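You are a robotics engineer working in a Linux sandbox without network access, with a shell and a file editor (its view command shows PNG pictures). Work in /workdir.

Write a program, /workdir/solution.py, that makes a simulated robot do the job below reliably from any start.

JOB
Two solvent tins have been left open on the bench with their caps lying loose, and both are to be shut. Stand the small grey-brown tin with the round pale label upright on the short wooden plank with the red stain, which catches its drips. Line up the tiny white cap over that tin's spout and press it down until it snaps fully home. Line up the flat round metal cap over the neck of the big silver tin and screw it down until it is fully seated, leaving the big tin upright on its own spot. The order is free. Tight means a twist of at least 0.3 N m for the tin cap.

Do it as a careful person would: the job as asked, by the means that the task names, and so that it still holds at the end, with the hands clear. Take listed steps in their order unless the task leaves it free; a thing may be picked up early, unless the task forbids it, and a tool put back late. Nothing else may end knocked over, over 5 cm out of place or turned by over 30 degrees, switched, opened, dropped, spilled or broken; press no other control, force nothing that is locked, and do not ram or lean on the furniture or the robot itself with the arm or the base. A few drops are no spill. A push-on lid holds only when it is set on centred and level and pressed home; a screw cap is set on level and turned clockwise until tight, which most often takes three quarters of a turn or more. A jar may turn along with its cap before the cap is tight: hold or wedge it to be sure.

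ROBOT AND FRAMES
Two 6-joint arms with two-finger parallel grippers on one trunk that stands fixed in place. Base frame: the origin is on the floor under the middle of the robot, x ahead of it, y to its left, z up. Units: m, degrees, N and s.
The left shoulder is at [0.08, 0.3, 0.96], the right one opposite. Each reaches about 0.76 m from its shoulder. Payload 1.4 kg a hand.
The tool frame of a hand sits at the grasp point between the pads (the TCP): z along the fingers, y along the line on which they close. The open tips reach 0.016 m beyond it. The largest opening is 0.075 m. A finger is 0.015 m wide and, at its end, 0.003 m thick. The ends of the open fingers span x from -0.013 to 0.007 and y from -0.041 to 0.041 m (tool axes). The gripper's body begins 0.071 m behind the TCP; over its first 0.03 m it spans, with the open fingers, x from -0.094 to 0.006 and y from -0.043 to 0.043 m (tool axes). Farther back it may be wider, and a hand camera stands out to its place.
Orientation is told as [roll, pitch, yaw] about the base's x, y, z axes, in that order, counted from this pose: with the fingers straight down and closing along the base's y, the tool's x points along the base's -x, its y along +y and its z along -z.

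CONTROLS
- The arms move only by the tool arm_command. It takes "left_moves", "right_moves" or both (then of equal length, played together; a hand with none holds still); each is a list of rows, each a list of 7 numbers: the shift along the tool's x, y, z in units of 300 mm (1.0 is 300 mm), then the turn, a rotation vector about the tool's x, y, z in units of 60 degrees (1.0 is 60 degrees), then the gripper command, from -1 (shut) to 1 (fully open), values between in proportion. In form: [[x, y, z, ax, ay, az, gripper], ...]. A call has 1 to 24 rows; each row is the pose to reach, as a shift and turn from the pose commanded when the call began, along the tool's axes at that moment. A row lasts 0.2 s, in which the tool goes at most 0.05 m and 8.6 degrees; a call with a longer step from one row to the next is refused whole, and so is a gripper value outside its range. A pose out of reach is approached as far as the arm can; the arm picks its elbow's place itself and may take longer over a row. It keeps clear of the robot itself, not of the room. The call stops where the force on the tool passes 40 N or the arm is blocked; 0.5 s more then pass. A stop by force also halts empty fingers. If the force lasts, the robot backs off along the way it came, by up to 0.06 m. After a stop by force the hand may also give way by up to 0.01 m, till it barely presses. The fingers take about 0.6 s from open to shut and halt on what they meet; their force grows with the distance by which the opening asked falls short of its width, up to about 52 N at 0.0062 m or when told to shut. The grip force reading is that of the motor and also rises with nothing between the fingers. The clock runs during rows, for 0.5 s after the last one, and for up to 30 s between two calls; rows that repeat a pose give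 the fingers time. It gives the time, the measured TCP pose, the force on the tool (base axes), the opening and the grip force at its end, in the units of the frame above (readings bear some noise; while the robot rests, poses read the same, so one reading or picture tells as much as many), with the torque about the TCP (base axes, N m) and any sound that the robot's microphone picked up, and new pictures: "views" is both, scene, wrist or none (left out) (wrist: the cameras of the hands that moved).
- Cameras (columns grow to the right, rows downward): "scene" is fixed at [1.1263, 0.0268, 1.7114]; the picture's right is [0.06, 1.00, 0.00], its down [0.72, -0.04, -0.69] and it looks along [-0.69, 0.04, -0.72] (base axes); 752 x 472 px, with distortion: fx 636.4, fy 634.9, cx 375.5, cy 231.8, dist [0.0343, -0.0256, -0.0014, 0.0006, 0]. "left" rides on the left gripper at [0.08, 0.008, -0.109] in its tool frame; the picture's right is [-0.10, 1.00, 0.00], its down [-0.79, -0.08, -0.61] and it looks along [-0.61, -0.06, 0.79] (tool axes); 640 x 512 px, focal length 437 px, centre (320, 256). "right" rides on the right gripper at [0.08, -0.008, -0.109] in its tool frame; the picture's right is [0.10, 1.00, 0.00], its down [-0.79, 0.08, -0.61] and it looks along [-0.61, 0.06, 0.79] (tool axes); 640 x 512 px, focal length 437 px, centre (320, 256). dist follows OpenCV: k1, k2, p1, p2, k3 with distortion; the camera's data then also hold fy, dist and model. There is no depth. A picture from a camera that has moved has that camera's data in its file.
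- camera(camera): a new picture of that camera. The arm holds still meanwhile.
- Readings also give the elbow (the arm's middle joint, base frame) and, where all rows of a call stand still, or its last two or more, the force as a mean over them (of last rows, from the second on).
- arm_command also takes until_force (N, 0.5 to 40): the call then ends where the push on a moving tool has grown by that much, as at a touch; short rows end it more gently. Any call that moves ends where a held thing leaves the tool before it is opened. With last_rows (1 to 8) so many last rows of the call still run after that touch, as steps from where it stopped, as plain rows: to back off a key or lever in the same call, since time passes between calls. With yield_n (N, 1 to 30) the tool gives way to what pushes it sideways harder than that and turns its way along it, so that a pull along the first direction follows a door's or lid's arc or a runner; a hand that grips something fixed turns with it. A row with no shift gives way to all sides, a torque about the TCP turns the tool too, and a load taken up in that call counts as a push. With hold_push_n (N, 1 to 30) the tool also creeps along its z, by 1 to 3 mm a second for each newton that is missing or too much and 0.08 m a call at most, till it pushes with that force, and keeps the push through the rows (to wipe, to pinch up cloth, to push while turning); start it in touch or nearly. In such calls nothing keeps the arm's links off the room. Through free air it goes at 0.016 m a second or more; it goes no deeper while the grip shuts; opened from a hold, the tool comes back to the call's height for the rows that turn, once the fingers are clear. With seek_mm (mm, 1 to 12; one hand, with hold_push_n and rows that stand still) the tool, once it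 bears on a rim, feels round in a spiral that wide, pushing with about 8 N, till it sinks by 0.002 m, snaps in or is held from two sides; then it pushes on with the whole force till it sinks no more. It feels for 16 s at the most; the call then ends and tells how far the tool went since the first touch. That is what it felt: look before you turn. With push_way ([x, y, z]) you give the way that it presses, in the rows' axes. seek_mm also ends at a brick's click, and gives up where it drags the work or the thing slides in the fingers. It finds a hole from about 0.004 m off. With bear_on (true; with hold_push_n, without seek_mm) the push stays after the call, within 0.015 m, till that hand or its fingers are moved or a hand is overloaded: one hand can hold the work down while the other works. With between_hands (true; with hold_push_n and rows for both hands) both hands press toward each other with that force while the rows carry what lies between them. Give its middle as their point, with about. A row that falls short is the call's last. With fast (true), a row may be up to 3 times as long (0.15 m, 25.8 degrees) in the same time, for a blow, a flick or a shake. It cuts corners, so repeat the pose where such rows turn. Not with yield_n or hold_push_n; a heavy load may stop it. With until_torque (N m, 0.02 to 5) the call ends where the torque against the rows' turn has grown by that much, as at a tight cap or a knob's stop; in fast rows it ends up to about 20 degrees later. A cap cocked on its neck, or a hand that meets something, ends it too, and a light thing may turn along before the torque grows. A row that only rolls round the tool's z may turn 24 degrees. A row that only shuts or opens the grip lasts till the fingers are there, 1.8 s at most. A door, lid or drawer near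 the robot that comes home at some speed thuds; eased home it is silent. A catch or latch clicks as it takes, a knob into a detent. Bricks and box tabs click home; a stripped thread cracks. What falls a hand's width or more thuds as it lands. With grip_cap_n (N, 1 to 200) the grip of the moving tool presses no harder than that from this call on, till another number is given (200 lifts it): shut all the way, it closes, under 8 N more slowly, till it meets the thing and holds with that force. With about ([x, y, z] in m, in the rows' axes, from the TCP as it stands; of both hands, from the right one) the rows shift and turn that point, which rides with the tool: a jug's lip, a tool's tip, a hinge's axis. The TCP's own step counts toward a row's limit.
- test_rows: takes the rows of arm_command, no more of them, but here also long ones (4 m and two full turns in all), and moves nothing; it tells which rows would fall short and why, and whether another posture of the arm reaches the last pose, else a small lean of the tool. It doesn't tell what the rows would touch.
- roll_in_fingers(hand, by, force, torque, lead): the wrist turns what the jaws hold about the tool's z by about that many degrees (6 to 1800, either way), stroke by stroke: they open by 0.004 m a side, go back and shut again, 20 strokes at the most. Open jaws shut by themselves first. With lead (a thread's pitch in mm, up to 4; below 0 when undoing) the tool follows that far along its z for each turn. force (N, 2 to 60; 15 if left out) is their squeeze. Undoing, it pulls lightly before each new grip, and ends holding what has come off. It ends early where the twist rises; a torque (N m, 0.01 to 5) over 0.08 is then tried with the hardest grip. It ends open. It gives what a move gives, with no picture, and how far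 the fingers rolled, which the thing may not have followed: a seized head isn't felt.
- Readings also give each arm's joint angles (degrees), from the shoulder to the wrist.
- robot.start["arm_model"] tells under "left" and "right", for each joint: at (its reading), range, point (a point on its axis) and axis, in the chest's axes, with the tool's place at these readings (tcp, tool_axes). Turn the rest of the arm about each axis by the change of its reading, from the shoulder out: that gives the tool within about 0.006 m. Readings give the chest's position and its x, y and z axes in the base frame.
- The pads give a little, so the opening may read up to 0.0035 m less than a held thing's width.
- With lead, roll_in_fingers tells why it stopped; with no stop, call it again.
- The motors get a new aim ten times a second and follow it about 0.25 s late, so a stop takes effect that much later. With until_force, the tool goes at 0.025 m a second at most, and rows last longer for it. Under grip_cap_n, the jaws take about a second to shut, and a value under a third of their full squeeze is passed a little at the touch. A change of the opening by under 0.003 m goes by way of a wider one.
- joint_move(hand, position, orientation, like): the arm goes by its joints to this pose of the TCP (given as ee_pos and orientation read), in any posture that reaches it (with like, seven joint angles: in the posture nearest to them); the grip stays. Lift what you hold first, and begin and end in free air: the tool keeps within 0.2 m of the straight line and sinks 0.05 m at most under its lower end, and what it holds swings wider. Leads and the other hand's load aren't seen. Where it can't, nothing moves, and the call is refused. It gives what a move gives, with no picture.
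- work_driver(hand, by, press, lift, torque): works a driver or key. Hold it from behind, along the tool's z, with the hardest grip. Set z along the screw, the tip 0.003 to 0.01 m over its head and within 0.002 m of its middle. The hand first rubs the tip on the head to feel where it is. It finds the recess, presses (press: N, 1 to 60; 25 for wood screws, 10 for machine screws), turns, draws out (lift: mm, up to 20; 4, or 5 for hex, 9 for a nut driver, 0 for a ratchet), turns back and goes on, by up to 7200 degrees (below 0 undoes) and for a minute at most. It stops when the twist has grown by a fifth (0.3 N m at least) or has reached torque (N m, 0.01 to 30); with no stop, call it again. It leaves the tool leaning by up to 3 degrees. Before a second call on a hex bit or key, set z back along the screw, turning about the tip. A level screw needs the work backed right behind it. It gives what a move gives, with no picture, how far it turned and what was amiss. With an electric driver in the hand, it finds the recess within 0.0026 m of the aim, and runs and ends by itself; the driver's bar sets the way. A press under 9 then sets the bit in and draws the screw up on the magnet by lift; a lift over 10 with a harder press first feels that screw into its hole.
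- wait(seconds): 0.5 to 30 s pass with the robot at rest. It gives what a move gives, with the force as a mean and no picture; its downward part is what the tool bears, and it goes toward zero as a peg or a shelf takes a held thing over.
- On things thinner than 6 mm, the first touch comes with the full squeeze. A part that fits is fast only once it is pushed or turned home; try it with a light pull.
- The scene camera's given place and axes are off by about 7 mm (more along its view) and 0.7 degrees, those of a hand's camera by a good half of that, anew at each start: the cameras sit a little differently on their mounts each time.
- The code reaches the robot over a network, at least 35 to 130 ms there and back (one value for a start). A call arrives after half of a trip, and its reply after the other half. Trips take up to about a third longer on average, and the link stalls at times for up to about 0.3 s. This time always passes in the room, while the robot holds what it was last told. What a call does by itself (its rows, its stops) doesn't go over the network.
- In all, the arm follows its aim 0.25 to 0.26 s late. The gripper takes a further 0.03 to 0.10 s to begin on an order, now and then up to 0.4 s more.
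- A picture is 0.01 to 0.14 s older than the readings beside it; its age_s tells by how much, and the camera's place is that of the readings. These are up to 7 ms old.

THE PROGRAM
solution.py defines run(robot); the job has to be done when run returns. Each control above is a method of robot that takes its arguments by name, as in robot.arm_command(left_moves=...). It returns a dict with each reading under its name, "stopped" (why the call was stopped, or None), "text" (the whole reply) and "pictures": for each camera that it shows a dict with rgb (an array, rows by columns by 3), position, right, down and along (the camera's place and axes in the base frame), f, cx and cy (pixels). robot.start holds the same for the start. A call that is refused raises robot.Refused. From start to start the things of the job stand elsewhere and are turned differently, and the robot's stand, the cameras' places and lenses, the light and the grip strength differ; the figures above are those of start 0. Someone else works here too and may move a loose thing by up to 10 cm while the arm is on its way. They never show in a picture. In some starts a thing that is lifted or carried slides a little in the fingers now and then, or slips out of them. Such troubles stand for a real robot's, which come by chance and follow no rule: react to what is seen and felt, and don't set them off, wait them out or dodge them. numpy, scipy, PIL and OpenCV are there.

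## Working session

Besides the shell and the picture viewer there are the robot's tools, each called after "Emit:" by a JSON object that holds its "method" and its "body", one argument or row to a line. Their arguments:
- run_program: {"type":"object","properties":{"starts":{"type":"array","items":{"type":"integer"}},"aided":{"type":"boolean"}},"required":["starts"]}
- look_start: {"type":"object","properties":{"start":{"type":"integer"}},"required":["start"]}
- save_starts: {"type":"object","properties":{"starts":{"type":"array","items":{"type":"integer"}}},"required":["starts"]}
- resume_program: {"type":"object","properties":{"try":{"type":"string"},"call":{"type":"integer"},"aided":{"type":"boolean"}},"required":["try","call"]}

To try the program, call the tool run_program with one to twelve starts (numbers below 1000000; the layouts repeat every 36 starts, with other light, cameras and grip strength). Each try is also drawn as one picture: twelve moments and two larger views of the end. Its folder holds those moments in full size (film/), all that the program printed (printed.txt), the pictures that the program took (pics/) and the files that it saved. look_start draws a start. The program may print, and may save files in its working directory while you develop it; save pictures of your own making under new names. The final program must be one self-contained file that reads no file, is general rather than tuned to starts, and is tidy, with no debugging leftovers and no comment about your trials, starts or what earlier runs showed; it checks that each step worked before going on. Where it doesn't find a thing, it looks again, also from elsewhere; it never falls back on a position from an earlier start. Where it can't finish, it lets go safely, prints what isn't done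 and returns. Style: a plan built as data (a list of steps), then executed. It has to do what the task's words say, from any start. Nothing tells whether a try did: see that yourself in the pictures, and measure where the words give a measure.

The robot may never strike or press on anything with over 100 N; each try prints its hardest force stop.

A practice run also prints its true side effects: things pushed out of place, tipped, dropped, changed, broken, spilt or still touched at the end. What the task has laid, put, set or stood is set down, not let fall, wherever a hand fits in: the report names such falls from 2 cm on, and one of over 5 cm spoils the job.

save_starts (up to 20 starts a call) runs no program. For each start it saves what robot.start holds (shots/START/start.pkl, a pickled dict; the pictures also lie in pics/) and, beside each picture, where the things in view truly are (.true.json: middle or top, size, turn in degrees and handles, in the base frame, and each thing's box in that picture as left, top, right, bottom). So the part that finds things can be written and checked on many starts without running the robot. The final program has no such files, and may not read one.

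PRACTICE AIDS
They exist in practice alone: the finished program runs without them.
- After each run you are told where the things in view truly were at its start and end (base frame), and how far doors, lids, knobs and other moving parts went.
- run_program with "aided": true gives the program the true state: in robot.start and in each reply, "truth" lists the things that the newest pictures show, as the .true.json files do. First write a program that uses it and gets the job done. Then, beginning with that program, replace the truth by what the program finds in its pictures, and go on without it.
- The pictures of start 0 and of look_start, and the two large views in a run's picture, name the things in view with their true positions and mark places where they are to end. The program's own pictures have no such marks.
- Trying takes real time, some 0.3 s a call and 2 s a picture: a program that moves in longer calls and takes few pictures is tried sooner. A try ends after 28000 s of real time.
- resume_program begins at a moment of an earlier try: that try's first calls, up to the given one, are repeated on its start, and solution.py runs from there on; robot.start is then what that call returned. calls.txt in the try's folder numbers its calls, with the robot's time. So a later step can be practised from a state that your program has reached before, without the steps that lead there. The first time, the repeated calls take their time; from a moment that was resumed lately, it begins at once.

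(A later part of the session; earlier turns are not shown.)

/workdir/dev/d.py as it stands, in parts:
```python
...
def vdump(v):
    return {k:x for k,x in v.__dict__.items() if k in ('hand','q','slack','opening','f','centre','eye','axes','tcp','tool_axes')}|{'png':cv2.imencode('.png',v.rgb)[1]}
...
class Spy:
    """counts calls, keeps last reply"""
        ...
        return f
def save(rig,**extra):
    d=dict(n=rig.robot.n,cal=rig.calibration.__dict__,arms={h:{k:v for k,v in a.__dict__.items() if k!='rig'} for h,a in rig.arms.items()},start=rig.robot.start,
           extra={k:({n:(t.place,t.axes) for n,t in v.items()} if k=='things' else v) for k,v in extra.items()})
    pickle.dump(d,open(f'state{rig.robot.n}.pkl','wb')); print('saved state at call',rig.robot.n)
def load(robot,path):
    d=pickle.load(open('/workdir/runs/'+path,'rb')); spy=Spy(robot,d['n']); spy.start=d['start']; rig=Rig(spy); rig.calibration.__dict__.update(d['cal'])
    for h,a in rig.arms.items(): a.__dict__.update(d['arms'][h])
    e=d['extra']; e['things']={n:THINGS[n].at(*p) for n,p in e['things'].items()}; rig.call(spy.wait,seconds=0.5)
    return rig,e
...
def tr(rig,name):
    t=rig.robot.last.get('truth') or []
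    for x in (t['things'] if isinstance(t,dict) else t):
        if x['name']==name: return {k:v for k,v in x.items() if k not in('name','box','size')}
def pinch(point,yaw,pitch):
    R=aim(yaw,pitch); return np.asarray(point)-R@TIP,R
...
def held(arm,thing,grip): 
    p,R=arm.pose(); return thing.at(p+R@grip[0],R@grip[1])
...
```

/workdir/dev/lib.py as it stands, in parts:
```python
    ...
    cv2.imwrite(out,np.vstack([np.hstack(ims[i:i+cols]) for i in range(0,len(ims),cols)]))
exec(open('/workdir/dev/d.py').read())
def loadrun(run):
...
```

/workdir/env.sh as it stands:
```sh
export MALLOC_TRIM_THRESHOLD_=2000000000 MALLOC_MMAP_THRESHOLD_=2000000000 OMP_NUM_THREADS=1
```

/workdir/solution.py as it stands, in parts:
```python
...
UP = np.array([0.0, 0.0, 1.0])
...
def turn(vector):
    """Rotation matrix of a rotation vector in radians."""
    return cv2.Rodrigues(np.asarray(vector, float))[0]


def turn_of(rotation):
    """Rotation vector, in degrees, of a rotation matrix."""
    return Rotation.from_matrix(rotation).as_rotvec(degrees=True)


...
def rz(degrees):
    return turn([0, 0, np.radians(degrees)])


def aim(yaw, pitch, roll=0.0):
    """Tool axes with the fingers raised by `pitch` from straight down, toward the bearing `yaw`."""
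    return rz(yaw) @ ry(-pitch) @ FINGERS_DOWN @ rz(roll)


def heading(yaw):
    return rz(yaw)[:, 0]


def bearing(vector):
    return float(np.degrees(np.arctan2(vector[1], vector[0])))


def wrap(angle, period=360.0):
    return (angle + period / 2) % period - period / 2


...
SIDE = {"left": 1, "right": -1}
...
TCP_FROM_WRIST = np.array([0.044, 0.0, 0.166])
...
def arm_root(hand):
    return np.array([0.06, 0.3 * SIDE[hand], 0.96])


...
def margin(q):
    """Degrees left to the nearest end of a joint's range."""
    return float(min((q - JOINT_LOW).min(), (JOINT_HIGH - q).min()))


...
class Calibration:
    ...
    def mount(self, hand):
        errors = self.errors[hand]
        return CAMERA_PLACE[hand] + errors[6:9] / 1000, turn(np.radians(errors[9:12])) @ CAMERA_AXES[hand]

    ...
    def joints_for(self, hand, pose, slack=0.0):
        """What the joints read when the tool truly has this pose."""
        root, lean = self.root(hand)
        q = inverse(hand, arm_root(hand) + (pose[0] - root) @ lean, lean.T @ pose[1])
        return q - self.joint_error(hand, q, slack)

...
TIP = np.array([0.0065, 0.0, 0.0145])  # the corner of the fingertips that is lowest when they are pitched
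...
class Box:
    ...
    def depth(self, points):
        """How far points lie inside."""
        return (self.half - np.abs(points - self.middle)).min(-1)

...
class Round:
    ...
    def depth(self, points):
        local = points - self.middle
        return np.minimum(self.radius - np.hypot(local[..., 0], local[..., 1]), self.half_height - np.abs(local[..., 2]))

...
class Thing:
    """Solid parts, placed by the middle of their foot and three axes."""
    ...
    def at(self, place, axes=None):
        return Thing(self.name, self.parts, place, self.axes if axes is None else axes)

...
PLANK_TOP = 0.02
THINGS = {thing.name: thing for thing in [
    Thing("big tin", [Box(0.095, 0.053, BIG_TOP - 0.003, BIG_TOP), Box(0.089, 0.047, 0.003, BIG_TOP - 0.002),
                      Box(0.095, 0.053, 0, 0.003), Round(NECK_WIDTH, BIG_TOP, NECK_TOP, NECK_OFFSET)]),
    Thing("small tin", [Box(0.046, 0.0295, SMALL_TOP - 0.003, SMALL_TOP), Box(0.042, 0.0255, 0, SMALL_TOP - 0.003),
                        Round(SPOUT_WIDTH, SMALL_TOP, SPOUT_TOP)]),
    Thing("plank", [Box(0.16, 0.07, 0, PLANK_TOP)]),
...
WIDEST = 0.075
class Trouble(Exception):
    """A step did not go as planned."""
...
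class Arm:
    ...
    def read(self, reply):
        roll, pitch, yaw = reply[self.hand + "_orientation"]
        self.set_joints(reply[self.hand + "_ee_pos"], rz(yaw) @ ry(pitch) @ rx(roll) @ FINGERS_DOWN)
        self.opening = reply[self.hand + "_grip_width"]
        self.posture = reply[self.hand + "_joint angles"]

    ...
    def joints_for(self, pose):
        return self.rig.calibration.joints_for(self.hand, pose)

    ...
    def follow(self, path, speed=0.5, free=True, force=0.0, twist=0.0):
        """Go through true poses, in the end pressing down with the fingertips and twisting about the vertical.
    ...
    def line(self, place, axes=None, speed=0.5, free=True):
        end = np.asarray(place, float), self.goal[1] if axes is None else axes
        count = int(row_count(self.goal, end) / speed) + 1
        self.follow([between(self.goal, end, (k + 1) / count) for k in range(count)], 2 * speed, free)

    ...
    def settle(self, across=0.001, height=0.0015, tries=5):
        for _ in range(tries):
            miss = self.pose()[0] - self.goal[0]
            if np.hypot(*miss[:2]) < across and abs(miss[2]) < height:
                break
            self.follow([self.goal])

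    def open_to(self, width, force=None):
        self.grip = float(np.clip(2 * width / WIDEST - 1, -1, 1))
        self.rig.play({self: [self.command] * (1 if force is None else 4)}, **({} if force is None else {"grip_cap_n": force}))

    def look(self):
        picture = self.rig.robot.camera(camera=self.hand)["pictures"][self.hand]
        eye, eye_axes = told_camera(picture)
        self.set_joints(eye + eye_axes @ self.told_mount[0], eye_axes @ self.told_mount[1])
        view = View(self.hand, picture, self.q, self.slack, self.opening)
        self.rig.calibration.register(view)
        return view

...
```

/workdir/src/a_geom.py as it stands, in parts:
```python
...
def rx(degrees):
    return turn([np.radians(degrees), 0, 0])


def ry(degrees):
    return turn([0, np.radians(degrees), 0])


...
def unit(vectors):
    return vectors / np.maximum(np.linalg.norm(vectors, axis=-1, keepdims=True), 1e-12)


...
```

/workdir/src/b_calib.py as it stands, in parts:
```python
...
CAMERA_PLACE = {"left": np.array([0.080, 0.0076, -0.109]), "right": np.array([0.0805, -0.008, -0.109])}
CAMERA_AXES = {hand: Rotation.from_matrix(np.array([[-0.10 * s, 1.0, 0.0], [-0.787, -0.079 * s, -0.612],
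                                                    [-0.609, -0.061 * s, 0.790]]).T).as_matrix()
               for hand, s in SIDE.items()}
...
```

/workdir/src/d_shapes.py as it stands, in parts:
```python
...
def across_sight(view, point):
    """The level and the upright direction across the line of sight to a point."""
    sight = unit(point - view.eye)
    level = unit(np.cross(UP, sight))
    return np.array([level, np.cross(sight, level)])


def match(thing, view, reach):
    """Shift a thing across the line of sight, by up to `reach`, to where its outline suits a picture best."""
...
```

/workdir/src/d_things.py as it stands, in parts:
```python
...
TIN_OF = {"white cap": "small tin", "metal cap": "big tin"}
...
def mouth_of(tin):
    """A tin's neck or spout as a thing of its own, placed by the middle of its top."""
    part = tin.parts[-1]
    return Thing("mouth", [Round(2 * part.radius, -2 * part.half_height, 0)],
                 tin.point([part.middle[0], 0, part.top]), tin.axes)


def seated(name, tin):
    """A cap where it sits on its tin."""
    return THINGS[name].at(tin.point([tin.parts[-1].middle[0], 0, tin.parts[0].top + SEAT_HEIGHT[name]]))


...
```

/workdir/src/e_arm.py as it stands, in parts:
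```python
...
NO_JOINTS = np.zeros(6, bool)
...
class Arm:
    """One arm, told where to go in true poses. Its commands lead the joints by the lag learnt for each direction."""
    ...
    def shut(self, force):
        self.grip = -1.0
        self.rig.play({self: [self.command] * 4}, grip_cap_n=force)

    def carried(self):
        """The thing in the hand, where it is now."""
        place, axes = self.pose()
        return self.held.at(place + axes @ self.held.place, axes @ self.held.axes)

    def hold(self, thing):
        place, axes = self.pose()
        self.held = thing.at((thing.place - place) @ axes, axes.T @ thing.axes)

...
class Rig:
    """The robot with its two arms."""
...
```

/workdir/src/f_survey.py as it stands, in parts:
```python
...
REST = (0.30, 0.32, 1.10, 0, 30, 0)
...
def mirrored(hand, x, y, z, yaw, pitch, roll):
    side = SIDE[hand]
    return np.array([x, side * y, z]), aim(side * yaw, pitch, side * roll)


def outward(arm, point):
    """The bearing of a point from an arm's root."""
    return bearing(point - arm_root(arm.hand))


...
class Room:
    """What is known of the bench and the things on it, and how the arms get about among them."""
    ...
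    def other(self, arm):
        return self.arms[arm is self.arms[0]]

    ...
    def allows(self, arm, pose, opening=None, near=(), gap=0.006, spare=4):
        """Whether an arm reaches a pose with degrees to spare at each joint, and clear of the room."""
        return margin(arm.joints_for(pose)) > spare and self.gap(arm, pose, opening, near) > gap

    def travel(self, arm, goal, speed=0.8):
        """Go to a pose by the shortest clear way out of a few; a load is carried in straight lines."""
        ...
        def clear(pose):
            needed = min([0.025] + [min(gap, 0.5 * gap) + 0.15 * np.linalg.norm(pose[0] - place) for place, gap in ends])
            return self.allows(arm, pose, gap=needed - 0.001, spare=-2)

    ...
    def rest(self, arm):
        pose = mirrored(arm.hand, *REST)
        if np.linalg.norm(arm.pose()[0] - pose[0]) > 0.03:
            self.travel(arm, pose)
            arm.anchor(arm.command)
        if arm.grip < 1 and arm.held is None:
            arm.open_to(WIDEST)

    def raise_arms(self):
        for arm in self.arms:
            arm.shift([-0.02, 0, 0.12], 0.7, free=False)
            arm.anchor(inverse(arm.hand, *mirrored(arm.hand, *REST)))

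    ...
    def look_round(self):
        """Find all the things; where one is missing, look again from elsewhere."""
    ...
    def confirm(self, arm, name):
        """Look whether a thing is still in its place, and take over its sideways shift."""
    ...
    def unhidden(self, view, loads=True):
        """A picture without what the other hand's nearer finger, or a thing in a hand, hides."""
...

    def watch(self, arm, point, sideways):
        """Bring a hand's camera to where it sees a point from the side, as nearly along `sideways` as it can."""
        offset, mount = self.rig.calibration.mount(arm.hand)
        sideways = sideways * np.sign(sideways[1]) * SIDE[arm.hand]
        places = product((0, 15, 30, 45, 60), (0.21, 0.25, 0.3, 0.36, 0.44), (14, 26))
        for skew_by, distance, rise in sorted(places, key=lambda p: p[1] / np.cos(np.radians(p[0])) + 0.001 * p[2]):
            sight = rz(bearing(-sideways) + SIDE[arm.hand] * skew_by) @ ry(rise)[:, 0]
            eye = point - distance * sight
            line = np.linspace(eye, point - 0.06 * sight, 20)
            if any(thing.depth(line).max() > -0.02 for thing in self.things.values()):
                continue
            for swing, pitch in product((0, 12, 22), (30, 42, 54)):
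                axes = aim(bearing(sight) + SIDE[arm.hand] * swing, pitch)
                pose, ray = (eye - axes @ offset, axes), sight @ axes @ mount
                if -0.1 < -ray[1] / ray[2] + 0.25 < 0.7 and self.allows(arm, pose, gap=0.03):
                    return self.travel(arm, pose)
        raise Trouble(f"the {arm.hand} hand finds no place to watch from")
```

View /workdir/pics/a.png

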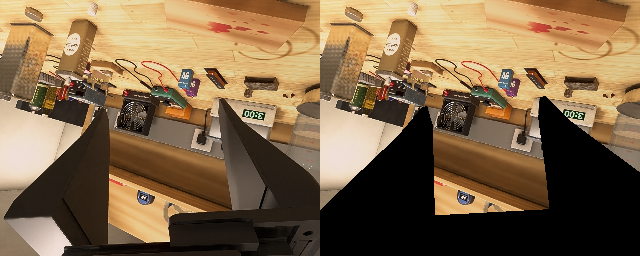

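```bash
cd /workdir; . env.sh; python3 - <<'E'
s=open('src/f_survey.py').read()
a=s.index('            for swing, pitch in product((0, 12, 22)'); b=s.index('        raise Trouble(f"the {arm.hand} hand finds')
s=s[:a]+'''            for swing, pitch in product((0, 12, 22), (68, 62, 74)):
                axes = aim(bearing(sight) + SIDE[arm.hand] * swing, pitch - rise)
                if self.allows(arm, (eye - axes @ offset, axes), gap=0.03):
                    return self.travel(arm, (eye - axes @ offset, axes))
'''+s[b:]
s=s.replace("offset, mount = self.rig.calibration.mount(arm.hand)\n        sideways","offset = self.rig.calibration.mount(arm.hand)[0]\n        sideways")
open('src/f_survey.py','w').write(s)
E
cat > src/g_grip.py <<'E'


# ---------------------------------------------------------------- taking hold and letting go

PAD = np.array([0.002, 0.0, 0.010])  # a point well inside the pads, next to their lowest corner
Grip = namedtuple("Grip", "width opening force")
GRIPS = {"white cap": Grip(0.013, 0.04, 25), "metal cap": Grip(0.031, 0.055, 40),
         "small tin": Grip(0.044, WIDEST, 25), "big tin": Grip(0.049, WIDEST, 40)}
CAP_PINCH = {"white cap": 0.005, "metal cap": 0.0035}  # height of the fingertips over a cap's foot


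def pinch(point, yaw, pitch):
    """The tool pose with the fingertips as low as a point and the pads on the upright line through it."""
    axes = aim(yaw, pitch)
    return point - np.r_[(axes @ PAD)[:2], (axes @ TIP)[2]], axes


def moved(pose, by):
    return pose[0] + by, pose[1]


def yaw_of(pose):
    return bearing(pose[1][:, 1]) - 90


def standoff(room, pose):
    """Where a hand stands before it moves in on a pose: above it at the bench, else behind it."""
    low = pose[0][2] < room.bench + 0.045
    return moved(pose, (0.045 if low else 0.008) * UP - (0.025 if low else 0.055) * heading(yaw_of(pose)))


def can_take(room, arm, pose, name, near=(), spare=4):
    opening = GRIPS[name].opening
    return (room.allows(arm, pose, opening, (name, *near), spare=spare)
            and room.allows(arm, standoff(room, pose), opening, (name,), spare=spare - 2))


def move_in(room, arm, name, pose):
    """Bring the open fingers round a thing, looking on the way whether it is still there."""
    arm.open_to(GRIPS[name].opening)
    room.travel(arm, standoff(room, pose))
    pose = moved(pose, room.confirm(arm, name))
    away = standoff(room, pose)[0] - pose[0]
    arm.line(pose[0] + (0.02 * UP if away[2] > 0.02 else 0.55 * away), speed=0.4)
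    pose = moved(pose, room.confirm(arm, name))
    arm.line(*pose, speed=0.2)
    arm.settle()


def grasp(arm, name):
    arm.shut(GRIPS[name].force)
    if abs(arm.opening + 0.001 - GRIPS[name].width) > 0.005:
        raise Trouble(f"the fingers missed the {name}")


def pick_up(room, arm, name, pose):
    move_in(room, arm, name, pose)
    grasp(arm, name)
    thing, (place, axes) = room.things.pop(name), arm.pose()
    arm.hold(thing.at(thing.place - axes[:, 1] * (axes[:, 1] @ (thing.place - place))))
    arm.taken_at = arm.goal
    arm.shift(0.03 * UP, 0.25)


def release(room, arm, opening):
    """Open the fingers and draw them back."""
    if arm.held is not None:
        room.things[arm.held.name], arm.held = arm.carried(), None
    arm.open_to(opening)
    arm.line(standoff(room, arm.goal)[0], speed=0.25, free=False)


def set_down(room, arm, pose):
    room.travel(arm, moved(pose, 0.015 * UP))
    arm.settle(0.003, 0.003)
    arm.line(pose[0] - 0.003 * UP, speed=0.1, free=False)
    release(room, arm, GRIPS[arm.held.name].opening)


def let_go(room):
    """After trouble: set down what a hand still carries, and free both hands."""
    for arm in room.arms:
        if arm.held is not None and arm.opening < 0.004:
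            arm.held = None
        if arm.held is not None:
            arm.shift(0.02 * UP, 0.25, free=False)
            set_down(room, arm, arm.taken_at)
        elif np.linalg.norm(arm.pose()[0] - mirrored(arm.hand, *REST)[0]) > 0.03:
            arm.follow([arm.goal], free=False)
            release(room, arm, arm.opening + 0.025)
E
cat > src/h_steps.py <<'E'


# ---------------------------------------------------------------- setting a cap on

HOVER = 0.004  # from a cap's foot to the mouth while they are lined up
SWINGING_JOINTS = np.array([True, False, False, False, True, False])
YAWS = (0, 10, -10, 20, -20, 30, -30)


def on_tin(job, name):
    """Whether a cap sits over its tin's mouth."""
    if name not in job.things or TIN_OF[name] not in job.things:
        return False
    miss = job.things[name].place - mouth_of(job.things[TIN_OF[name]]).place
    return np.hypot(*miss[:2]) < 0.005 and -0.017 < miss[2] < -0.003


def choose_cap_grip(job, name):
    """A hand and a pose that take a cap from where it lies and hold it level over its tin."""
    point, top = job.things[name].place + CAP_PINCH[name] * UP, mouth_of(job.things[TIN_OF[name]]).place
    for pitch in range(40, 80, 3):
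        for arm in sorted(job.arms, key=lambda arm: np.linalg.norm(top - arm_root(arm.hand))):
            if job.allows(arm, pinch(top + 0.018 * UP, outward(arm, top), pitch), 0.03, (TIN_OF[name],)):
                for yaw in YAWS:
                    pose = pinch(point, outward(arm, point) + yaw, pitch)
                    if can_take(job, arm, pose, name, ["bench", "plank"]):
                        return arm, pose
    raise Trouble(f"no hand can take the {name} to its tin")


def cap_offset(job, arm):
    """From the top of the mouth to the foot of the held cap, as the two hands' cameras see it."""
    cap, ways, offsets = arm.carried(), [], []
    tin = job.things[TIN_OF[cap.name]]
    for watcher in job.arms:
        view = watcher.look()
        top = match(Thing(tin.name, [tin.parts[0], tin.parts[-1]], tin.place, tin.axes), job.unhidden(view), 0.006)
        mouth = match(mouth_of(top), job.unhidden(view), 0.001)
        seen = match(cap, job.unhidden(view, loads=False), 0.005)
        if top.support < 0.2 or seen.support < 0.2:
            raise Trouble(f"the {tin.name if top.support < 0.2 else cap.name} is not where it should be")
        ways.append(across_sight(view, mouth.place))
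        offsets.append(ways[-1] @ (seen.place - mouth.place))
    return np.linalg.lstsq(np.vstack(ways), np.hstack(offsets), rcond=None)[0]


def line_up(arm, offset):
    """Take an offset out, coming down on the new place from above. The joints that swing the arm stick and slip,
    so a small sideways shift is made by rolling the hand."""
    place, axes = arm.goal
    shift, sideways, keep = HOVER * UP - offset, axes[:, 1], NO_JOINTS
    roll = -(shift @ sideways) / (arm.held.place[0] + TCP_FROM_WRIST[0])
    if abs(np.arcsin(sideways[2])) + abs(roll) < 0.045:
        rolled, keep = turn(-roll * axes[:, 2]) @ axes, SWINGING_JOINTS
        place, axes = place + (rolled - axes) @ TCP_FROM_WRIST, rolled
        shift = shift - sideways * (shift @ sideways)
    else:
        level = aim(yaw_of(arm.goal), np.degrees(np.arccos(-axes[2, 2])))
        place, axes = place + (axes - level) @ arm.held.place, level
    arm.line(place + shift + 0.005 * UP, axes, 0.15, keep=keep)
    arm.shift(-0.005 * UP, 0.08, keep=SWINGING_JOINTS)


def set_cap_on(job, name):
    """Take a cap, line it up over its tin's mouth and lower it until it has sunk over the mouth."""
    arm, pose = choose_cap_grip(job, name)
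    pick_up(job, arm, name, pose)
    top = mouth_of(job.things[TIN_OF[name]]).place
    axes = rz(outward(arm, top) - yaw_of(pose)) @ pose[1]
    over = top + 0.011 * UP - axes @ arm.held.place, axes
    job.travel(arm, moved(over, -0.04 * heading(yaw_of(over))))
    job.watch(job.other(arm), top, axes[:, 1])
    job.confirm(job.other(arm), TIN_OF[name])
    arm.line(*over, speed=0.3)
    offset = cap_offset(job, arm)
    for attempt in range(14):
        line_up(arm, offset)
        offset = cap_offset(job, arm)
        if np.hypot(*offset[:2]) > 0.0007 + 0.0001 * attempt:
            continue
        touch = arm.pose()[0][2] - offset[2]
        arm.shift(-(offset[2] + 0.009) * UP, 0.07, free=False, keep=SWINGING_JOINTS)
        if arm.pose()[0][2] < touch - 0.0033:
            return arm
        arm.shift((HOVER + 0.009) * UP, 0.15, keep=SWINGING_JOINTS)
        offset = cap_offset(job, arm)
    raise Trouble(f"the {name} does not go over the mouth")


def leave_on_tin(job, arm, name):
    """Stop pressing, let go of a cap on its tin and look that it is there."""
    arm.follow([arm.goal], free=False)
    arm.held, job.things[name] = None, seated(name, job.things[TIN_OF[name]])
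    release(job, arm, GRIPS[name].opening)
    job.confirm(arm, name)


def cap_poses(job, arm, name, pitch, yaws):
    """Those of some yaws at which a hand can work on a cap that sits on its tin, each with its pose."""
    point = job.things[name].place + CAP_PINCH[name] * UP
    poses = {yaw: pinch(point, outward(arm, point) + yaw, pitch) for yaw in yaws}
    return {yaw: pose for yaw, pose in poses.items() if can_take(job, arm, pose, name, [TIN_OF[name]])}


def snap_white_cap(job):
    name = "white cap"
    if on_tin(job, name):
        choices = [(arm, pose) for pitch in range(35, 85, 5) for arm in job.arms
                   for pose in cap_poses(job, arm, name, pitch, [0]).values()]
        if not choices:
            raise Trouble("no hand reaches the white cap")
        arm, pose = choices[0]
        move_in(job, arm, name, pose)
        grasp(arm, name)
    else:
        arm = set_cap_on(job, name)
        arm.shift(-0.004 * UP, 0.07, free=False, keep=SWINGING_JOINTS)
    job.rig.sounds.clear()
    for force in range(3, 19, 2):
        arm.follow([arm.goal], force=force, keep=SWINGING_JOINTS)
        if job.snapped:
            break
        job.snapped = any("snap" in sound or "click" in sound for sound in job.rig.sounds)
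    leave_on_tin(job, arm, name)
    if not job.snapped:
        raise Trouble("the white cap did not snap")


def set_metal_cap_on(job):
    arm = set_cap_on(job, "metal cap")
    arm.follow([arm.goal], force=3, keep=SWINGING_JOINTS)
    leave_on_tin(job, arm, "metal cap")


# ---------------------------------------------------------------- the small tin and the plank

def tin_on_plank(job):
    if "small tin" not in job.things or "plank" not in job.things:
        return False
    plank = job.things["plank"]
    return (np.abs((job.things["small tin"].place - plank.point([0, 0, PLANK_TOP])) @ plank.axes) < [0.03, 0.012, 0.006]).all()


def poses_on_plank(job, arm, pose, foot):
    """Poses that stand a tin, whose foot is at `foot` while the hand is in `pose`, on the middle of the plank."""
    middle = job.things["plank"].point([0, 0, PLANK_TOP])
    for yaw in YAWS:
        swing = rz(outward(arm, middle) + yaw - yaw_of(pose))
        there = middle + swing @ (pose[0] - foot), swing @ pose[1]
        if all(job.allows(arm, moved(there, up * UP), WIDEST, ["plank", "small tin"]) for up in (0, 0.015)):
            yield there


def choose_tin_grip(job):
    tin = job.things["small tin"]
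    for skew_by, height, pitch, arm in product((0, 10, 20), (0.06, 0.08, 0.097), range(45, 95, 5), job.arms):
        off = wrap(bearing(tin.axes[:, 1]) - outward(arm, tin.place), 180)
        yaw = outward(arm, tin.place) + off - np.clip(off, -skew_by, skew_by)
        pose = pinch(tin.place + height * UP + 0.005 * heading(yaw), yaw, pitch)
        if (can_take(job, arm, pose, "small tin") and job.allows(arm, moved(pose, 0.03 * UP), WIDEST, ["small tin", "white cap"])
                and next(poses_on_plank(job, arm, pose, tin.place), None)):
            return arm, pose
    raise Trouble("no hand can take the small tin to the plank")


def stand_tin_on_plank(job):
    arm, pose = choose_tin_grip(job)
    capped, helper = on_tin(job, "white cap"), job.other(arm)
    pick_up(job, arm, "small tin", pose)
    if capped:
        del job.things["white cap"]
    pose = next(poses_on_plank(job, arm, arm.goal, arm.goal[0] + arm.goal[1] @ arm.held.place), None)
    if pose is None:
        raise Trouble("the plank is out of reach")
    job.travel(arm, moved(pose, 0.015 * UP))
    job.watch(helper, job.things["plank"].place + 0.05 * UP, pose[1][:, 1])
    job.confirm(helper, "plank")
    set_down(job, arm, pose)
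    job.confirm(helper, "small tin")
    if capped:
        job.things["white cap"] = seated("white cap", job.things["small tin"])


# ---------------------------------------------------------------- screwing

SNUG, TIGHT = 0.24, 0.65  # twists as the wrist reads them, its own friction included
TIN_WEIGHT = 5.0  # taken off the bench while the big tin is slid


def choose_stroke(job, arm):
    """The pitch and the first and last yaw of a wide clockwise stroke on the metal cap."""
    strokes = []
    for pitch in range(40, 90, 5):
        yaws = cap_poses(job, arm, "metal cap", pitch, range(-45, 50, 5))
        for first in yaws:
            last = next(yaw for yaw in range(first, -60, -5) if yaw - 5 not in yaws)
            strokes.append((first - last - 0.8 * pitch, pitch, first, last))
    if not strokes or max(strokes)[2] - max(strokes)[3] < 20:
        raise Trouble(f"the {arm.hand} hand has no room to turn the metal cap")
    return max(strokes)[1:]


def screw(job, arm, twist, press):
    """Turn the metal cap clockwise, stroke by stroke, until it resists with a twist."""
    name = "metal cap"
    pitch, first, last = choose_stroke(job, arm)

    def pose(yaw):
        point = job.things[name].place + CAP_PINCH[name] * UP
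        return pinch(point, outward(arm, point) + yaw, pitch)

    move_in(job, arm, name, pose(first))
    for _ in range(int(720 / (first - last))):
        grasp(arm, name)
        yaw = first
        while yaw > last and arm.twist < twist:
            yaw = max(yaw - (10 if arm.twist < SNUG else 4), last)
            arm.line(*pose(yaw), speed=0.6, force=press)
        done = arm.twist >= twist
        arm.follow([(arm.goal[0], arm.goal[1])], free=False)
        if done:
            return release(job, arm, GRIPS[name].opening)
        arm.open_to(GRIPS[name].opening)
        arm.follow([pose(back) for back in np.linspace(last, first, 16)], 0.9)
        job.confirm(arm, name)
        arm.line(*pose(first))
    raise Trouble("the metal cap turns without getting tight")


def holding_pose(job, arm, tin, spare=4):
    """A pose in which a hand pinches the end of the big tin's body, or None."""
    for skew_by, height, pitch, end in product((0, 10), (0.125, 0.11), (60, 70, 78, 85), (-1, 1)):
        off = wrap(bearing(-end * tin.axes[:, 0]) - outward(arm, tin.place))
        yaw = outward(arm, tin.place) + off - np.clip(off, -skew_by, skew_by)
        pose = pinch(tin.point([0.024 * end, 0, height]), yaw, pitch)
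        if can_take(job, arm, pose, "big tin", spare=spare):
            return pose
    return None


def slide_big_tin(job, arm, there):
    """Slide the big tin by its cap, with most of its weight in the hand."""
    name, tin = "metal cap", job.things["big tin"]
    point = job.things[name].place + CAP_PINCH[name] * UP
    end_point, swing = there.point((point - tin.place) @ tin.axes), wrap(bearing(there.axes[:, 0]) - bearing(tin.axes[:, 0]))
    for pitch, yaw in product(range(45, 90, 5), YAWS):
        yaw += outward(arm, point)
        start, end = pinch(point, yaw, pitch), pinch(end_point, yaw + swing, pitch)
        if can_take(job, arm, start, name, ["big tin"], 7) and margin(arm.joints_for(end)) > 7:
            break
    else:
        raise Trouble("the big tin cannot be slid there")
    move_in(job, arm, name, start)
    grasp(arm, name)
    arm.follow([moved(start, 0.002 * UP)], force=-TIN_WEIGHT)
    arm.line(*moved(end, 0.002 * UP), speed=0.15, force=-TIN_WEIGHT)
    arm.follow([end], free=False)
    job.things.update({"big tin": there, name: seated(name, there)})
    release(job, arm, GRIPS[name].opening)
    job.look_round()


def two_handed_spot(job, holder):
    """The nearest place for the big tin at which the other hand can hold it."""
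    tin = job.things["big tin"]
    others = [thing for name, thing in job.things.items() if name not in ("big tin", "metal cap")]
    for distance, swing, veer in product(np.arange(0.02, 0.2, 0.02), (0, 15, 25), (0, 25, 50)):
        place = tin.place - distance * heading(outward(holder, tin.place) - SIDE[holder.hand] * veer)
        there = tin.at(place, rz(SIDE[holder.hand] * swing) @ tin.axes)
        way = np.linspace(tin.place, place, 8) + 0.005 * UP
        if place[0] > job.edge + 0.075 and all(thing.depth(way).max() < -0.065 for thing in others):
            job.things["big tin"] = there
            pose = holding_pose(job, holder, there, 9)
            job.things["big tin"] = tin
            if pose is not None:
                return there
    raise Trouble("there is no place where the big tin can be held")


def turning_arm(job):
    return min(job.arms, key=lambda arm: np.linalg.norm(job.things["metal cap"].place - arm_root(arm.hand)))


def tighten_metal_cap(job):
    arm = turning_arm(job)
    holder = job.other(arm)
    if holding_pose(job, holder, job.things["big tin"]) is None:
        screw(job, arm, SNUG, 8)
        job.look_round()
        slide_big_tin(job, arm, two_handed_spot(job, holder))
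    pose = holding_pose(job, holder, job.things["big tin"])
    if pose is None:
        raise Trouble("the big tin cannot be held")
    move_in(job, holder, "big tin", pose)
    grasp(holder, "big tin")
    screw(job, arm, TIGHT, 4)
    job.tight = True
    release(job, holder, WIDEST)


def tin_on_its_spot(job):
    if "big tin" not in job.things:
        return False
    tin = job.things["big tin"]
    return (np.linalg.norm(tin.place - job.spot.place) < 0.012
            and abs(wrap(bearing(tin.axes[:, 0]) - bearing(job.spot.axes[:, 0]))) < 10)


def return_big_tin(job):
    slide_big_tin(job, turning_arm(job), job.spot)
E
cat > src/i_main.py <<'E'


# ---------------------------------------------------------------- the plan

class Job(Room):
    """The room, with what has been heard and felt of the work so far."""

    def __init__(self, robot):
        super().__init__(robot)
        self.snapped = self.tight = False
        self.spot = None


Step = namedtuple("Step", "name needs action done")
PLAN = [
    Step("press the white cap home on the small tin", ("white cap", "small tin"), snap_white_cap,
         lambda job: job.snapped and on_tin(job, "white cap")),
    Step("stand the small tin on the plank", ("small tin", "plank"), stand_tin_on_plank, tin_on_plank),
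    Step("set the metal cap on the big tin's neck", ("metal cap", "big tin"), set_metal_cap_on,
         lambda job: on_tin(job, "metal cap")),
    Step("screw the metal cap tight", ("metal cap", "big tin"), tighten_metal_cap,
         lambda job: job.tight and on_tin(job, "metal cap")),
    Step("leave the big tin on its own spot", ("metal cap", "big tin"), return_big_tin, tin_on_its_spot),
]
ATTEMPTS = 3


def carry_out(job):
    attempts, checked = Counter(), True
    while True:
        step = next((step for step in PLAN if all(name in job.things for name in step.needs)
                     and attempts[step] < ATTEMPTS and not step.done(job)), None)
        if step is None and checked:
            return
        if step is not None:
            attempts[step] += 1
            try:
                step.action(job)
                for arm in job.arms:
                    job.rest(arm)
                checked = False
                continue
            except Trouble as trouble:
                print(f"Trouble with '{step.name}': {trouble}.")
                let_go(job)
        job.look_round()
        checked = True


def run(robot):
    job = Job(robot)
    job.raise_arms()
    job.look_round()
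    job.spot = job.things.get("big tin")
    carry_out(job)
    for step in PLAN:
        if not step.done(job):
            print(f"Not done: {step.name}.")
E
cat > dev/hooks.py <<'E'


# ---- dev hooks
import sys, traceback
JOB=[None]
def _n(): return JOB[0].rig.robot.n if JOB[0] else 0
def P(*a): print(f"{_n()}[{JOB[0].rig.robot.last['t']:.0f}]",*a,flush=True)
def _wrap(owner,name,before=None,after=None):
    f=owner[name] if isinstance(owner,dict) else getattr(owner,name)
    def g(*a,**k):
        if before: before(*a,**k)
        r=f(*a,**k)
        if after: after(r,*a,**k)
        return r
    g.__name__=name
    if isinstance(owner,dict): owner[name]=g
    else: setattr(owner,name,g)
def mm(x): return (np.asarray(x)*1000).round(1)
def pitch_of(R): return round(float(np.degrees(np.arccos(-R[2,2]))))
def tpack(t): return None if t is None else (t.name,t.place,t.axes)
def tun(t): return None if t is None else THINGS[t[0]].at(t[1],t[2])
def _look(v,arm):
    j=JOB[0]; v.n=_n(); d=vdump(v); d['things']={n:tpack(t) for n,t in j.things.items()}; d['arms']={a.hand:(a.pose(),a.opening,tpack(a.held)) for a in j.arms}; d['truth']=j.rig.robot.last.get('truth'); d['caller']=sys._getframe(2).f_code.co_name
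    d.pop('png') if NOPNG else None
    pickle.dump(d,open(f'v{v.n:03d}_{arm.hand}.pkl','wb'))
NOPNG=False
def jsave(job):
    d=dict(n=_n(),start=job.rig.robot.start,cal=job.rig.calibration.__dict__,arms={a.hand:{k:(tpack(v) if k=='held' else v) for k,v in a.__dict__.items() if k!='rig'} for a in job.arms},
           things={n:tpack(t) for n,t in job.things.items()},job={k:(tpack(v) if k=='spot' else v) for k,v in job.__dict__.items() if k not in('rig','arms','things')})
    pickle.dump(d,open(f'job{_n()}.pkl','wb'))
def jload(robot,path):
    d=pickle.load(open('/workdir/runs/'+path,'rb')); spy=Spy(robot,d['n']); spy.start=d['start']; job=Job(spy); job.rig.calibration.__dict__.update(d['cal'])
    for a in job.arms: a.__dict__.update(d['arms'][a.hand]); a.held=tun(a.held)
    job.things={n:tun(t) for n,t in d['things'].items()}; job.__dict__.update(d['job']); job.spot=tun(job.spot); return job
def truth_line(*names):
    j=JOB[0]; return ' '.join(f"{n}:{[v for k,v in (tr(j.rig,n) or {}).items()]}" for n in names if tr(j.rig,n))
G=globals()
_wrap(Job,'__init__',after=lambda r,j,robot: JOB.__setitem__(0,j))
_wrap(Arm,'look',after=_look)
_wrap(Room,'look_round',after=lambda r,j: P('FOUND bench',round(j.bench or 0,4),'edge',round(j.edge or 0,3),'; '.join(f"{n} {mm(t.place).round()} {bearing(t.axes[:,0]):.0f} s{t.support:.2f}" for n,t in j.things.items())))
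_wrap(G,'match',after=lambda r,t,v,reach: P('    match',v.hand[0],getattr(v,'n',0),t.name,mm(across_sight(v,t.place)@(r.place-t.place)),f's{r.support:.2f}'))
_wrap(G,'move_in',before=lambda j,a,n,p: P('move_in',a.hand,n,mm(p[0]).round(),'yaw',round(yaw_of(p)),'pitch',pitch_of(p[1]),'margin',round(margin(a.joints_for(p)))))
_wrap(G,'grasp',after=lambda r,a,n: P('  grasp',n,a.opening,'dp',mm(a.pose()[0]-a.goal[0])))
_wrap(G,'cap_offset',after=lambda r,j,a,*x: P('  OFFSET',mm(r@rz(yaw_of(a.goal))),'dp',mm((a.pose()[0]-a.goal[0])@rz(yaw_of(a.goal))),'roll',round(float(np.degrees(a.goal[1][2,1])),1),truth_line('spout cap' if a.held.name=='white cap' else 'tin cap')))
_wrap(G,'choose_stroke',after=lambda r,*a: P('  stroke',r))
_wrap(G,'release',before=lambda j,a,*x: P('  release',a.hand))
_wrap(G,'slide_big_tin',before=lambda j,a,t: P('SLIDE to',mm(t.place).round(),round(bearing(t.axes[:,0]))))
_wrap(Room,'watch',after=lambda r,j,a,p,s: P('  watch',a.hand,mm(a.goal[0]).round(),'yaw',round(yaw_of(a.goal)),'pitch',pitch_of(a.goal[1])))
def _follow(r,a,path,speed=.5,free=True,force=0.,keep=None):
    if force or not free: P('    ~',a.hand[0],'F',force,'yaw',round(yaw_of(a.goal)),'dp',mm(a.pose()[0]-a.goal[0]),'dR',turn_of(a.pose()[1]@a.goal[1].T).round(1),'T',a.twist,'w',a.opening)
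_wrap(Arm,'follow',after=_follow)
def _step(s):
    def act(job): jsave(job); P('STEP',s.name); s.action(job)
    return s._replace(action=act)
PLAN=[_step(s) for s in PLAN]
_run=run
def run(robot):
    so=sys.stdout; sys.stdout=open('log.txt','w')
    try:
        if RESUME: carry_out(jload(robot,RESUME))
        else: _run(Spy(robot))
    except BaseException: traceback.print_exc(file=sys.stdout); raise
    finally:
        sys.stdout.close(); sys.stdout=so
        print('\n'.join(l.strip()[:170] for l in open('log.txt') if l.startswith(('Trouble','Not done'))))
RESUME=None
E
cat > mk.sh <<'E'
#!/bin/bash
# ./mk.sh [RUN/jobN.pkl] : dev build ; ./mk.sh final
cd /workdir
if [ "$1" = final ]; then cat src/[a-w]_*.py > solution.py
else cat src/[a-w]_*.py dev/d.py dev/hooks.py > solution.py; [ -n "$1" ] && echo "RESUME='$1'" >> solution.py; [ -n "$2" ] && cat $2 >> solution.py; fi
python3 -m py_compile solution.py
E
python3 - <<'E'
s=open('/workdir/dev/d.py').read()
a=s.index('def save('); b=s.index('def tr(')
s=s[:a]+s[b:]
s=s[:s.index('def pinch(')]
open('/workdir/dev/d.py','w').write(s)
E
./mk.sh
```

```text
(no output)
```

```bash
cd /workdir; . env.sh; cat > dev/mock.py <<'E'
exec(open('/workdir/dev/lib.py').read())
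import traceback
L=pickle.load(open('/workdir/dev/layouts.pkl','rb')); start=pickle.load(open('/workdir/shots/0/start.pkl','rb'))
class R0: start=start
LOG=[]; ST={}
def play(s,cmds,**o):
    for a,p in cmds.items():
        a.command=p[-1]; a.q=a.joints_for(a.goal); a.slack=np.zeros(6); ST['rows']+=len(p); ST['m']=min(ST['m'],min(margin(q) for q in p))
        if a.grip>-1: a.opening=(a.grip+1)/2*WIDEST
    s.sounds.append('heard: snap')
Rig.play=play; Arm.anchor=lambda s,q:None
def grasp(a,n): a.grip=-1; a.opening=GRIPS[n].width; ST['turn0']=yaw_of(a.goal)
Room.confirm=lambda s,a,n:np.zeros(3)
def lr(s):
    for a in s.arms: s.rest(a)
Room.look_round=lr
def cap_offset(job,arm): return arm.carried().place-mouth_of(job.things[TIN_OF[arm.held.name]]).place
_f=Arm.follow
def follow(s,path,speed=.5,free=True,force=0.,keep=NO_JOINTS):
    y=yaw_of(s.goal); _f(s,path,speed,False,force,keep)
    if force>0 and s.held is None and s.grip<0: ST['turn']+=y-yaw_of(s.goal); s.twist=max(0.05,(ST['turn']-260)*.02)
    else: s.twist=0
Arm.follow=follow
def pit(R): return round(float(np.degrees(np.arccos(-R[2,2]))))
_m=move_in
def move_in(j,a,n,p): LOG.append(f"{a.hand[0]}:{n[0]}{n.split()[-1][0]} y{round(yaw_of(p))} p{pit(p[1])}"+(f" h{p[0][2]-.9:.2f}" if 'tin' in n else '')); _m(j,a,n,p)
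_c=choose_stroke
def choose_stroke(*a): r=_c(*a); LOG.append(f"st{r[1]}/{r[2]}"); return r
_w=Room.watch
def watch(j,a,p,s):
    _w(j,a,p,s); e=a.goal[0]+a.goal[1]@CAMERA_PLACE[a.hand]; u=unit((p-e)*[1,1,0]); LOG.append(f"w{np.linalg.norm(p-e):.2f}/{np.degrees(np.arccos(abs(u@s))):.0f}")
Room.watch=watch
_s=slide_big_tin
def slide_big_tin(j,a,t): LOG.append(f"SLIDE{((t.place-j.things['big tin'].place)[:2]*100).round()}{bearing(t.axes[:,0]):.0f}"); _s(j,a,t)
def make(n,dx,move=None):
    b,pl=L[n]; b=b+[dx,0]; job=Job(R0); job.bench=.9; job.edge=b[0]-.15
    job.things={k:THINGS[k].at([*(b+o),.9],rz(-90)) for k,o in {'big tin':[0,0],'metal cap':[-.06,.1],'small tin':[-.02,.2],'white cap':[-.07,.27]}.items()}
    job.things['plank']=THINGS['plank'].at([pl[0][0]+dx,pl[0][1],.9],rz(pl[1]))
    if move: job.things[move[0]].place+=move[1]
    job.spot=job.things['big tin']
    for a in job.arms: a.goal=mirrored(a.hand,*REST); a.q=a.command=a.joints_for(a.goal); a.twist=0
    return job
def sim(n,dx,move=None):
    LOG.clear(); ST.update(rows=0,m=99,turn=0); job=make(n,dx,move); t=time.time(); import io,contextlib; o=io.StringIO()
    try:
        with contextlib.redirect_stdout(o): carry_out(job)
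    except Exception: LOG.append(traceback.format_exc()[-400:])
    nd=[s.name[:14] for s in PLAN if not s.done(job)]
    return not nd and not o.getvalue(),f"{n} {dx:+.2f} {move or ''} {' '.join(LOG)} |m{ST['m']:.0f} {time.time()-t:.0f}s {'NOT DONE '+str(nd) if nd else ''} {set(l.split(': ')[-1] for l in o.getvalue().splitlines()) or ''}"
if __name__=='__main__':
    for n in eval(sys.argv[1]):
        for dx in eval(sys.argv[2]): print(sim(n,dx)[1],flush=True)
E
python3 dev/mock.py "[0,3,9,12,26,31]" "[0]"
```

```text
0 +0.00  l:wc y-16 p52 w0.30/15 l:st y0 p50 h0.07 w0.36/30 r:mc y28 p58 w0.36/30 st45/-45 r:mc y60 p70 SLIDE[-2.  1.]-90 r:mc y15 p55 l:bt y-80 p85 h0.13 st45/-45 r:mc y61 p70 SLIDE[ 2. -1.]-90 r:mc y16 p55 |m5 7s  
3 +0.00  r:wc y34 p55 w0.21/0 l:st y0 p60 h0.07 w0.25/30 r:mc y19 p55 w0.44/45 st45/-45 r:mc y50 p65 SLIDE[-1.  1.]-65 r:mc y5 p55 l:bt y-65 p85 h0.13 st45/-25 r:mc y52 p65 SLIDE[ 1. -1.]-90 r:mc y7 p55 |m4 7s  
9 +0.00  l:wc y-15 p61 w0.30/15 l:st y0 p65 h0.07 w0.44/45 r:mc y16 p67 w0.44/30 st45/-45 r:mc y59 p80 SLIDE[-2.  1.]-75 r:mc y14 p65 l:bt y-65 p85 h0.13 st45/-30 r:mc y60 p80 SLIDE[ 2. -1.]-90 r:mc y25 p65 |m7 7s  
12 +0.00  r:wc y16 p40 w0.25/0 l:st y0 p50 h0.07 w0.25/15 r:mc y17 p40 w0.44/30 l:bt y-80 p85 h0.12 st45/-45 r:mc y46 p45 |m4 5s  
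26 +0.00  l:wc y-26 p40 w0.25/15 l:st y0 p45 h0.07 w0.25/30 r:mc y39 p40 w0.30/15 l:bt y-90 p78 h0.13 st45/-45 r:mc y57 p50 |m5 5s  
31 +0.00  r:wc y32 p64 w0.25/15 l:st y0 p75 h0.09 w0.25/15 r:mc y18 p64 r:mc y18 p64 r:mc y18 p64 |m8 7s NOT DONE ['set the metal ', 'screw the meta'] {'the right hand has no room to turn the metal cap.', 'the left hand finds no place to watch from.'}
```

```bash
cd /workdir; . env.sh; python3 - <<'E'
s=open('src/f_survey.py').read()
a=s.index('    def watch(')
s=s[:a]+'''    def watch(self, arm, point, sideways):
        """Bring a hand's camera close to a point, to see it as nearly along `sideways` as it can."""
        offset, mount = self.rig.calibration.mount(arm.hand)
        side = SIDE[arm.hand]
        level = bearing(-sideways * np.sign(sideways[1]) * side)
        places = product((0, 12, 24, 36, 48, 60), (0.21, 0.24, 0.27, 0.3, 0.34, 0.38, 0.43, 0.5), (14, 24))
        for askew, distance, dip in sorted(places, key=lambda p: p[1] / np.cos(np.radians(p[0])) + 0.002 * p[2]):
            axes = rz(level + side * askew) @ ry(dip)
            eye, upside_down = point - distance * axes[:, 0], axes[:, [1, 2, 0]]
            sight = np.linspace(eye, point - 0.08 * axes[:, 0], 20)
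            if any(thing.depth(sight).max() > -0.015 for thing in self.things.values()):
                continue
            for roll, (pan, tilt) in product((0, -45, 45, -80, 80), ((0, 15), (16, 15), (-16, 15), (0, 3))):
                tool = upside_down @ rz(side * roll) @ ry(pan) @ rx(-tilt) @ mount.T
                if self.allows(arm, (eye - tool @ offset, tool), gap=0.025):
                    return self.travel(arm, (eye - tool @ offset, tool))
        raise Trouble(f"the {arm.hand} hand finds no place to watch from")
'''
open('src/f_survey.py','w').write(s)
s=open('src/i_main.py').read()
a=s.index('Step = namedtuple'); b=s.index('ATTEMPTS')
s=s[:a]+'''def seen(*names):
    return lambda job: all(name in job.things for name in names)


def white_cap_home(job):
    return job.snapped and on_tin(job, "white cap")


def metal_cap_on(job):
    return on_tin(job, "metal cap")


def metal_cap_tight(job):
    return job.tight and metal_cap_on(job)


Step = namedtuple("Step", "name ready action done")
PLAN = [
    Step("press the white cap home on the small tin", seen("white cap", "small tin"), snap_white_cap, white_cap_home),
    Step("stand the small tin on the plank", seen("small tin", "plank"), stand_tin_on_plank, tin_on_plank),
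    Step("set the metal cap on the big tin's neck", seen("metal cap", "big tin"), set_metal_cap_on, metal_cap_on),
    Step("screw the metal cap tight", metal_cap_on, tighten_metal_cap, metal_cap_tight),
    Step("leave the big tin on its own spot", metal_cap_on, return_big_tin, tin_on_its_spot),
]
'''+s[b:]
s=s.replace('''if all(name in job.things for name in step.needs)
                     and attempts[step] < ATTEMPTS and not step.done(job)), None)''','''if attempts[step] < ATTEMPTS and step.ready(job) and not step.done(job)), None)''')
open('src/i_main.py','w').write(s)
s=open('dev/mock.py').read()
s=s.replace('''LOG.append(f"w{np''','''r=(p-e)@a.goal[1]@CAMERA_AXES[a.hand]; assert r[1]<0; LOG.append(f"w{np''')
open('dev/mock.py','w').write(s)
E
(python3 dev/mock.py "range(0,36,2)" "[0.02]" > /tmp/o1 & python3 dev/mock.py "range(1,36,2)" "[0.02]" >/tmp/o2; wait); sort -n /tmp/o1 /tmp/o2 | cut -c1-260 | awk 'NR%2==0 || /NOT|\{/'
```

```text
1 +0.02  l:wc y-21 p58 w0.21/0 l:st y0 p60 h0.07 l:st y0 p60 h0.07 l:st y0 p55 h0.07 r:mc y23 p61 w0.24/0 st45/-45 r:mc y55 p75 SLIDE[-2.  1.]-75 r:mc y10 p60 l:bt y-65 p85 h0.13 st45/-30 r:mc y56 p70 SLIDE[ 2. -1.]-90 r:mc y11 p60 |m4 12s NOT DONE ['press the
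3 +0.02  r:wc y33 p58 w0.21/0 l:st y0 p65 h0.07 w0.24/0 r:mc y18 p58 w0.24/0 st45/-45 r:mc y50 p70 SLIDE[-3.  3.]-75 r:mc y5 p60 l:bt y-65 p85 h0.13 st45/-30 r:mc y53 p65 SLIDE[ 3. -3.]-90 r:mc y8 p60 |m5 7s  
5 +0.02  l:wc y-17 p46 w0.21/0 l:st y0 p45 h0.07 w0.24/0 r:mc y30 p55 w0.24/0 l:bt y-80 p85 h0.13 st45/-45 r:mc y61 p65 |m11 5s  
7 +0.02  l:wc y-16 p55 w0.21/0 l:st y0 p55 h0.07 w0.30/12 r:mc y27 p61 w0.24/0 st45/-45 r:mc y59 p75 SLIDE[-2.  1.]-75 r:mc y14 p60 l:bt y-75 p85 h0.13 st45/-40 r:mc y61 p75 SLIDE[ 2. -1.]-90 r:mc y16 p60 |m6 9s  
9 +0.02  l:wc y-15 p64 w0.21/0 l:st y0 p70 h0.09 w0.34/24 r:mc y25 p73 w0.24/0 st45/-45 r:mc y58 p85 SLIDE[-2.  1.]-65 r:mc y3 p70 l:bt y-55 p85 h0.13 st45/-20 r:mc y60 p85 SLIDE[ 2. -1.]-90 r:mc y25 p70 |m5 10s  
11 +0.02  r:wc y33 p58 w0.21/0 l:st y0 p65 h0.07 w0.21/12 r:mc y18 p58 w0.24/0 st45/-45 r:mc y50 p70 SLIDE[-3.  3.]-75 r:mc y5 p60 l:bt y-65 p85 h0.13 st45/-30 r:mc y53 p65 SLIDE[ 3. -3.]-90 r:mc y8 p60 |m5 9s  
13 +0.02  l:wc y-17 p46 w0.21/0 l:st y0 p45 h0.07 w0.24/0 r:mc y30 p55 w0.24/0 l:bt y-80 p85 h0.13 st45/-45 r:mc y61 p65 |m11 6s  
15 +0.02  l:wc y-16 p55 w0.21/0 l:st y0 p55 h0.07 w0.34/12 r:mc y27 p61 w0.24/0 st45/-45 r:mc y59 p75 SLIDE[-2.  1.]-75 r:mc y14 p60 l:bt y-75 p85 h0.13 st45/-40 r:mc y61 p75 SLIDE[ 2. -1.]-90 r:mc y16 p60 |m2 9s  
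17 +0.02  l:wc y-21 p58 w0.21/0 l:st y0 p60 h0.07 w0.27/24 r:mc y23 p61 w0.24/0 st45/-45 r:mc y55 p75 SLIDE[-2.  1.]-75 r:mc y10 p60 l:bt y-65 p85 h0.13 st45/-30 r:mc y56 p70 SLIDE[ 2. -1.]-90 r:mc y11 p60 |m4 7s  
19 +0.02  r:wc y36 p49 w0.21/0 l:st y0 p55 h0.07 w0.24/0 r:mc y20 p52 w0.24/0 st45/-45 r:mc y51 p60 SLIDE[-1.  1.]-75 r:mc y6 p50 l:bt y-75 p85 h0.13 st45/-40 r:mc y52 p60 SLIDE[ 1. -1.]-90 r:mc y7 p50 |m6 8s  
21 +0.02  r:wc y36 p49 w0.21/0 l:st y0 p55 h0.07 w0.24/0 r:mc y20 p52 w0.24/0 st45/-45 r:mc y51 p60 SLIDE[-1.  1.]-75 r:mc y6 p50 l:bt y-75 p85 h0.13 st45/-40 r:mc y52 p60 SLIDE[ 1. -1.]-90 r:mc y7 p50 |m6 8s  
23 +0.02  l:wc y-23 p49 w0.21/0 l:st y0 p50 h0.07 w0.24/0 r:mc y25 p52 w0.24/0 st45/-45 r:mc y56 p60 SLIDE[-2.  1.]-90 r:mc y11 p50 l:bt y-80 p85 h0.13 st45/-45 r:mc y57 p60 SLIDE[ 2. -1.]-90 r:mc y12 p50 |m4 8s  
25 +0.02  l:wc y-21 p58 w0.21/0 l:st y0 p60 h0.07 w0.24/0 r:mc y23 p61 w0.24/0 st45/-45 r:mc y55 p75 SLIDE[-2.  1.]-75 r:mc y10 p60 l:bt y-65 p85 h0.13 st45/-30 r:mc y56 p70 SLIDE[ 2. -1.]-90 r:mc y11 p60 |m5 8s  
27 +0.02  l:wc y-25 p40 w0.21/0 l:st y0 p45 h0.07 w0.21/12 r:mc y28 p43 w0.24/0 l:bt y-90 p85 h0.13 st45/-45 r:mc y57 p50 |m5 7s  
29 +0.02  l:wc y-21 p58 w0.21/0 l:st y0 p60 h0.07 w0.24/0 r:mc y23 p61 w0.24/0 st45/-45 r:mc y55 p75 SLIDE[-2.  1.]-75 r:mc y10 p60 l:bt y-65 p85 h0.13 st45/-30 r:mc y56 p70 SLIDE[ 2. -1.]-90 r:mc y11 p60 |m9 7s  
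31 +0.02  r:wc y31 p70 w0.21/0 l:st y0 p80 h0.11 w0.24/0 r:mc y17 p70 w0.30/12 st45/-45 r:mc y50 p85 SLIDE[-6.  5.]-65 r:mc y5 p65 l:bt y-65 p85 h0.13 st45/-25 r:mc y55 p70 SLIDE[ 6. -5.]-90 r:mc y30 p65 |m4 10s  
33 +0.02  l:wc y-16 p55 w0.21/0 l:st y0 p55 h0.07 w0.24/0 r:mc y27 p61 w0.24/0 st45/-45 r:mc y59 p75 SLIDE[-2.  1.]-75 r:mc y14 p60 l:bt y-75 p85 h0.13 st45/-40 r:mc y61 p75 SLIDE[ 2. -1.]-90 r:mc y16 p60 |m6 8s  
35 +0.02  r:wc y36 p49 w0.21/0 l:st y0 p55 h0.07 w0.24/0 r:mc y20 p52 w0.24/0 st45/-45 r:mc y51 p60 SLIDE[-1.  1.]-75 r:mc y6 p50 l:bt y-75 p85 h0.13 st45/-40 r:mc y52 p60 SLIDE[ 1. -1.]-90 r:mc y7 p50 |m6 9s  
```

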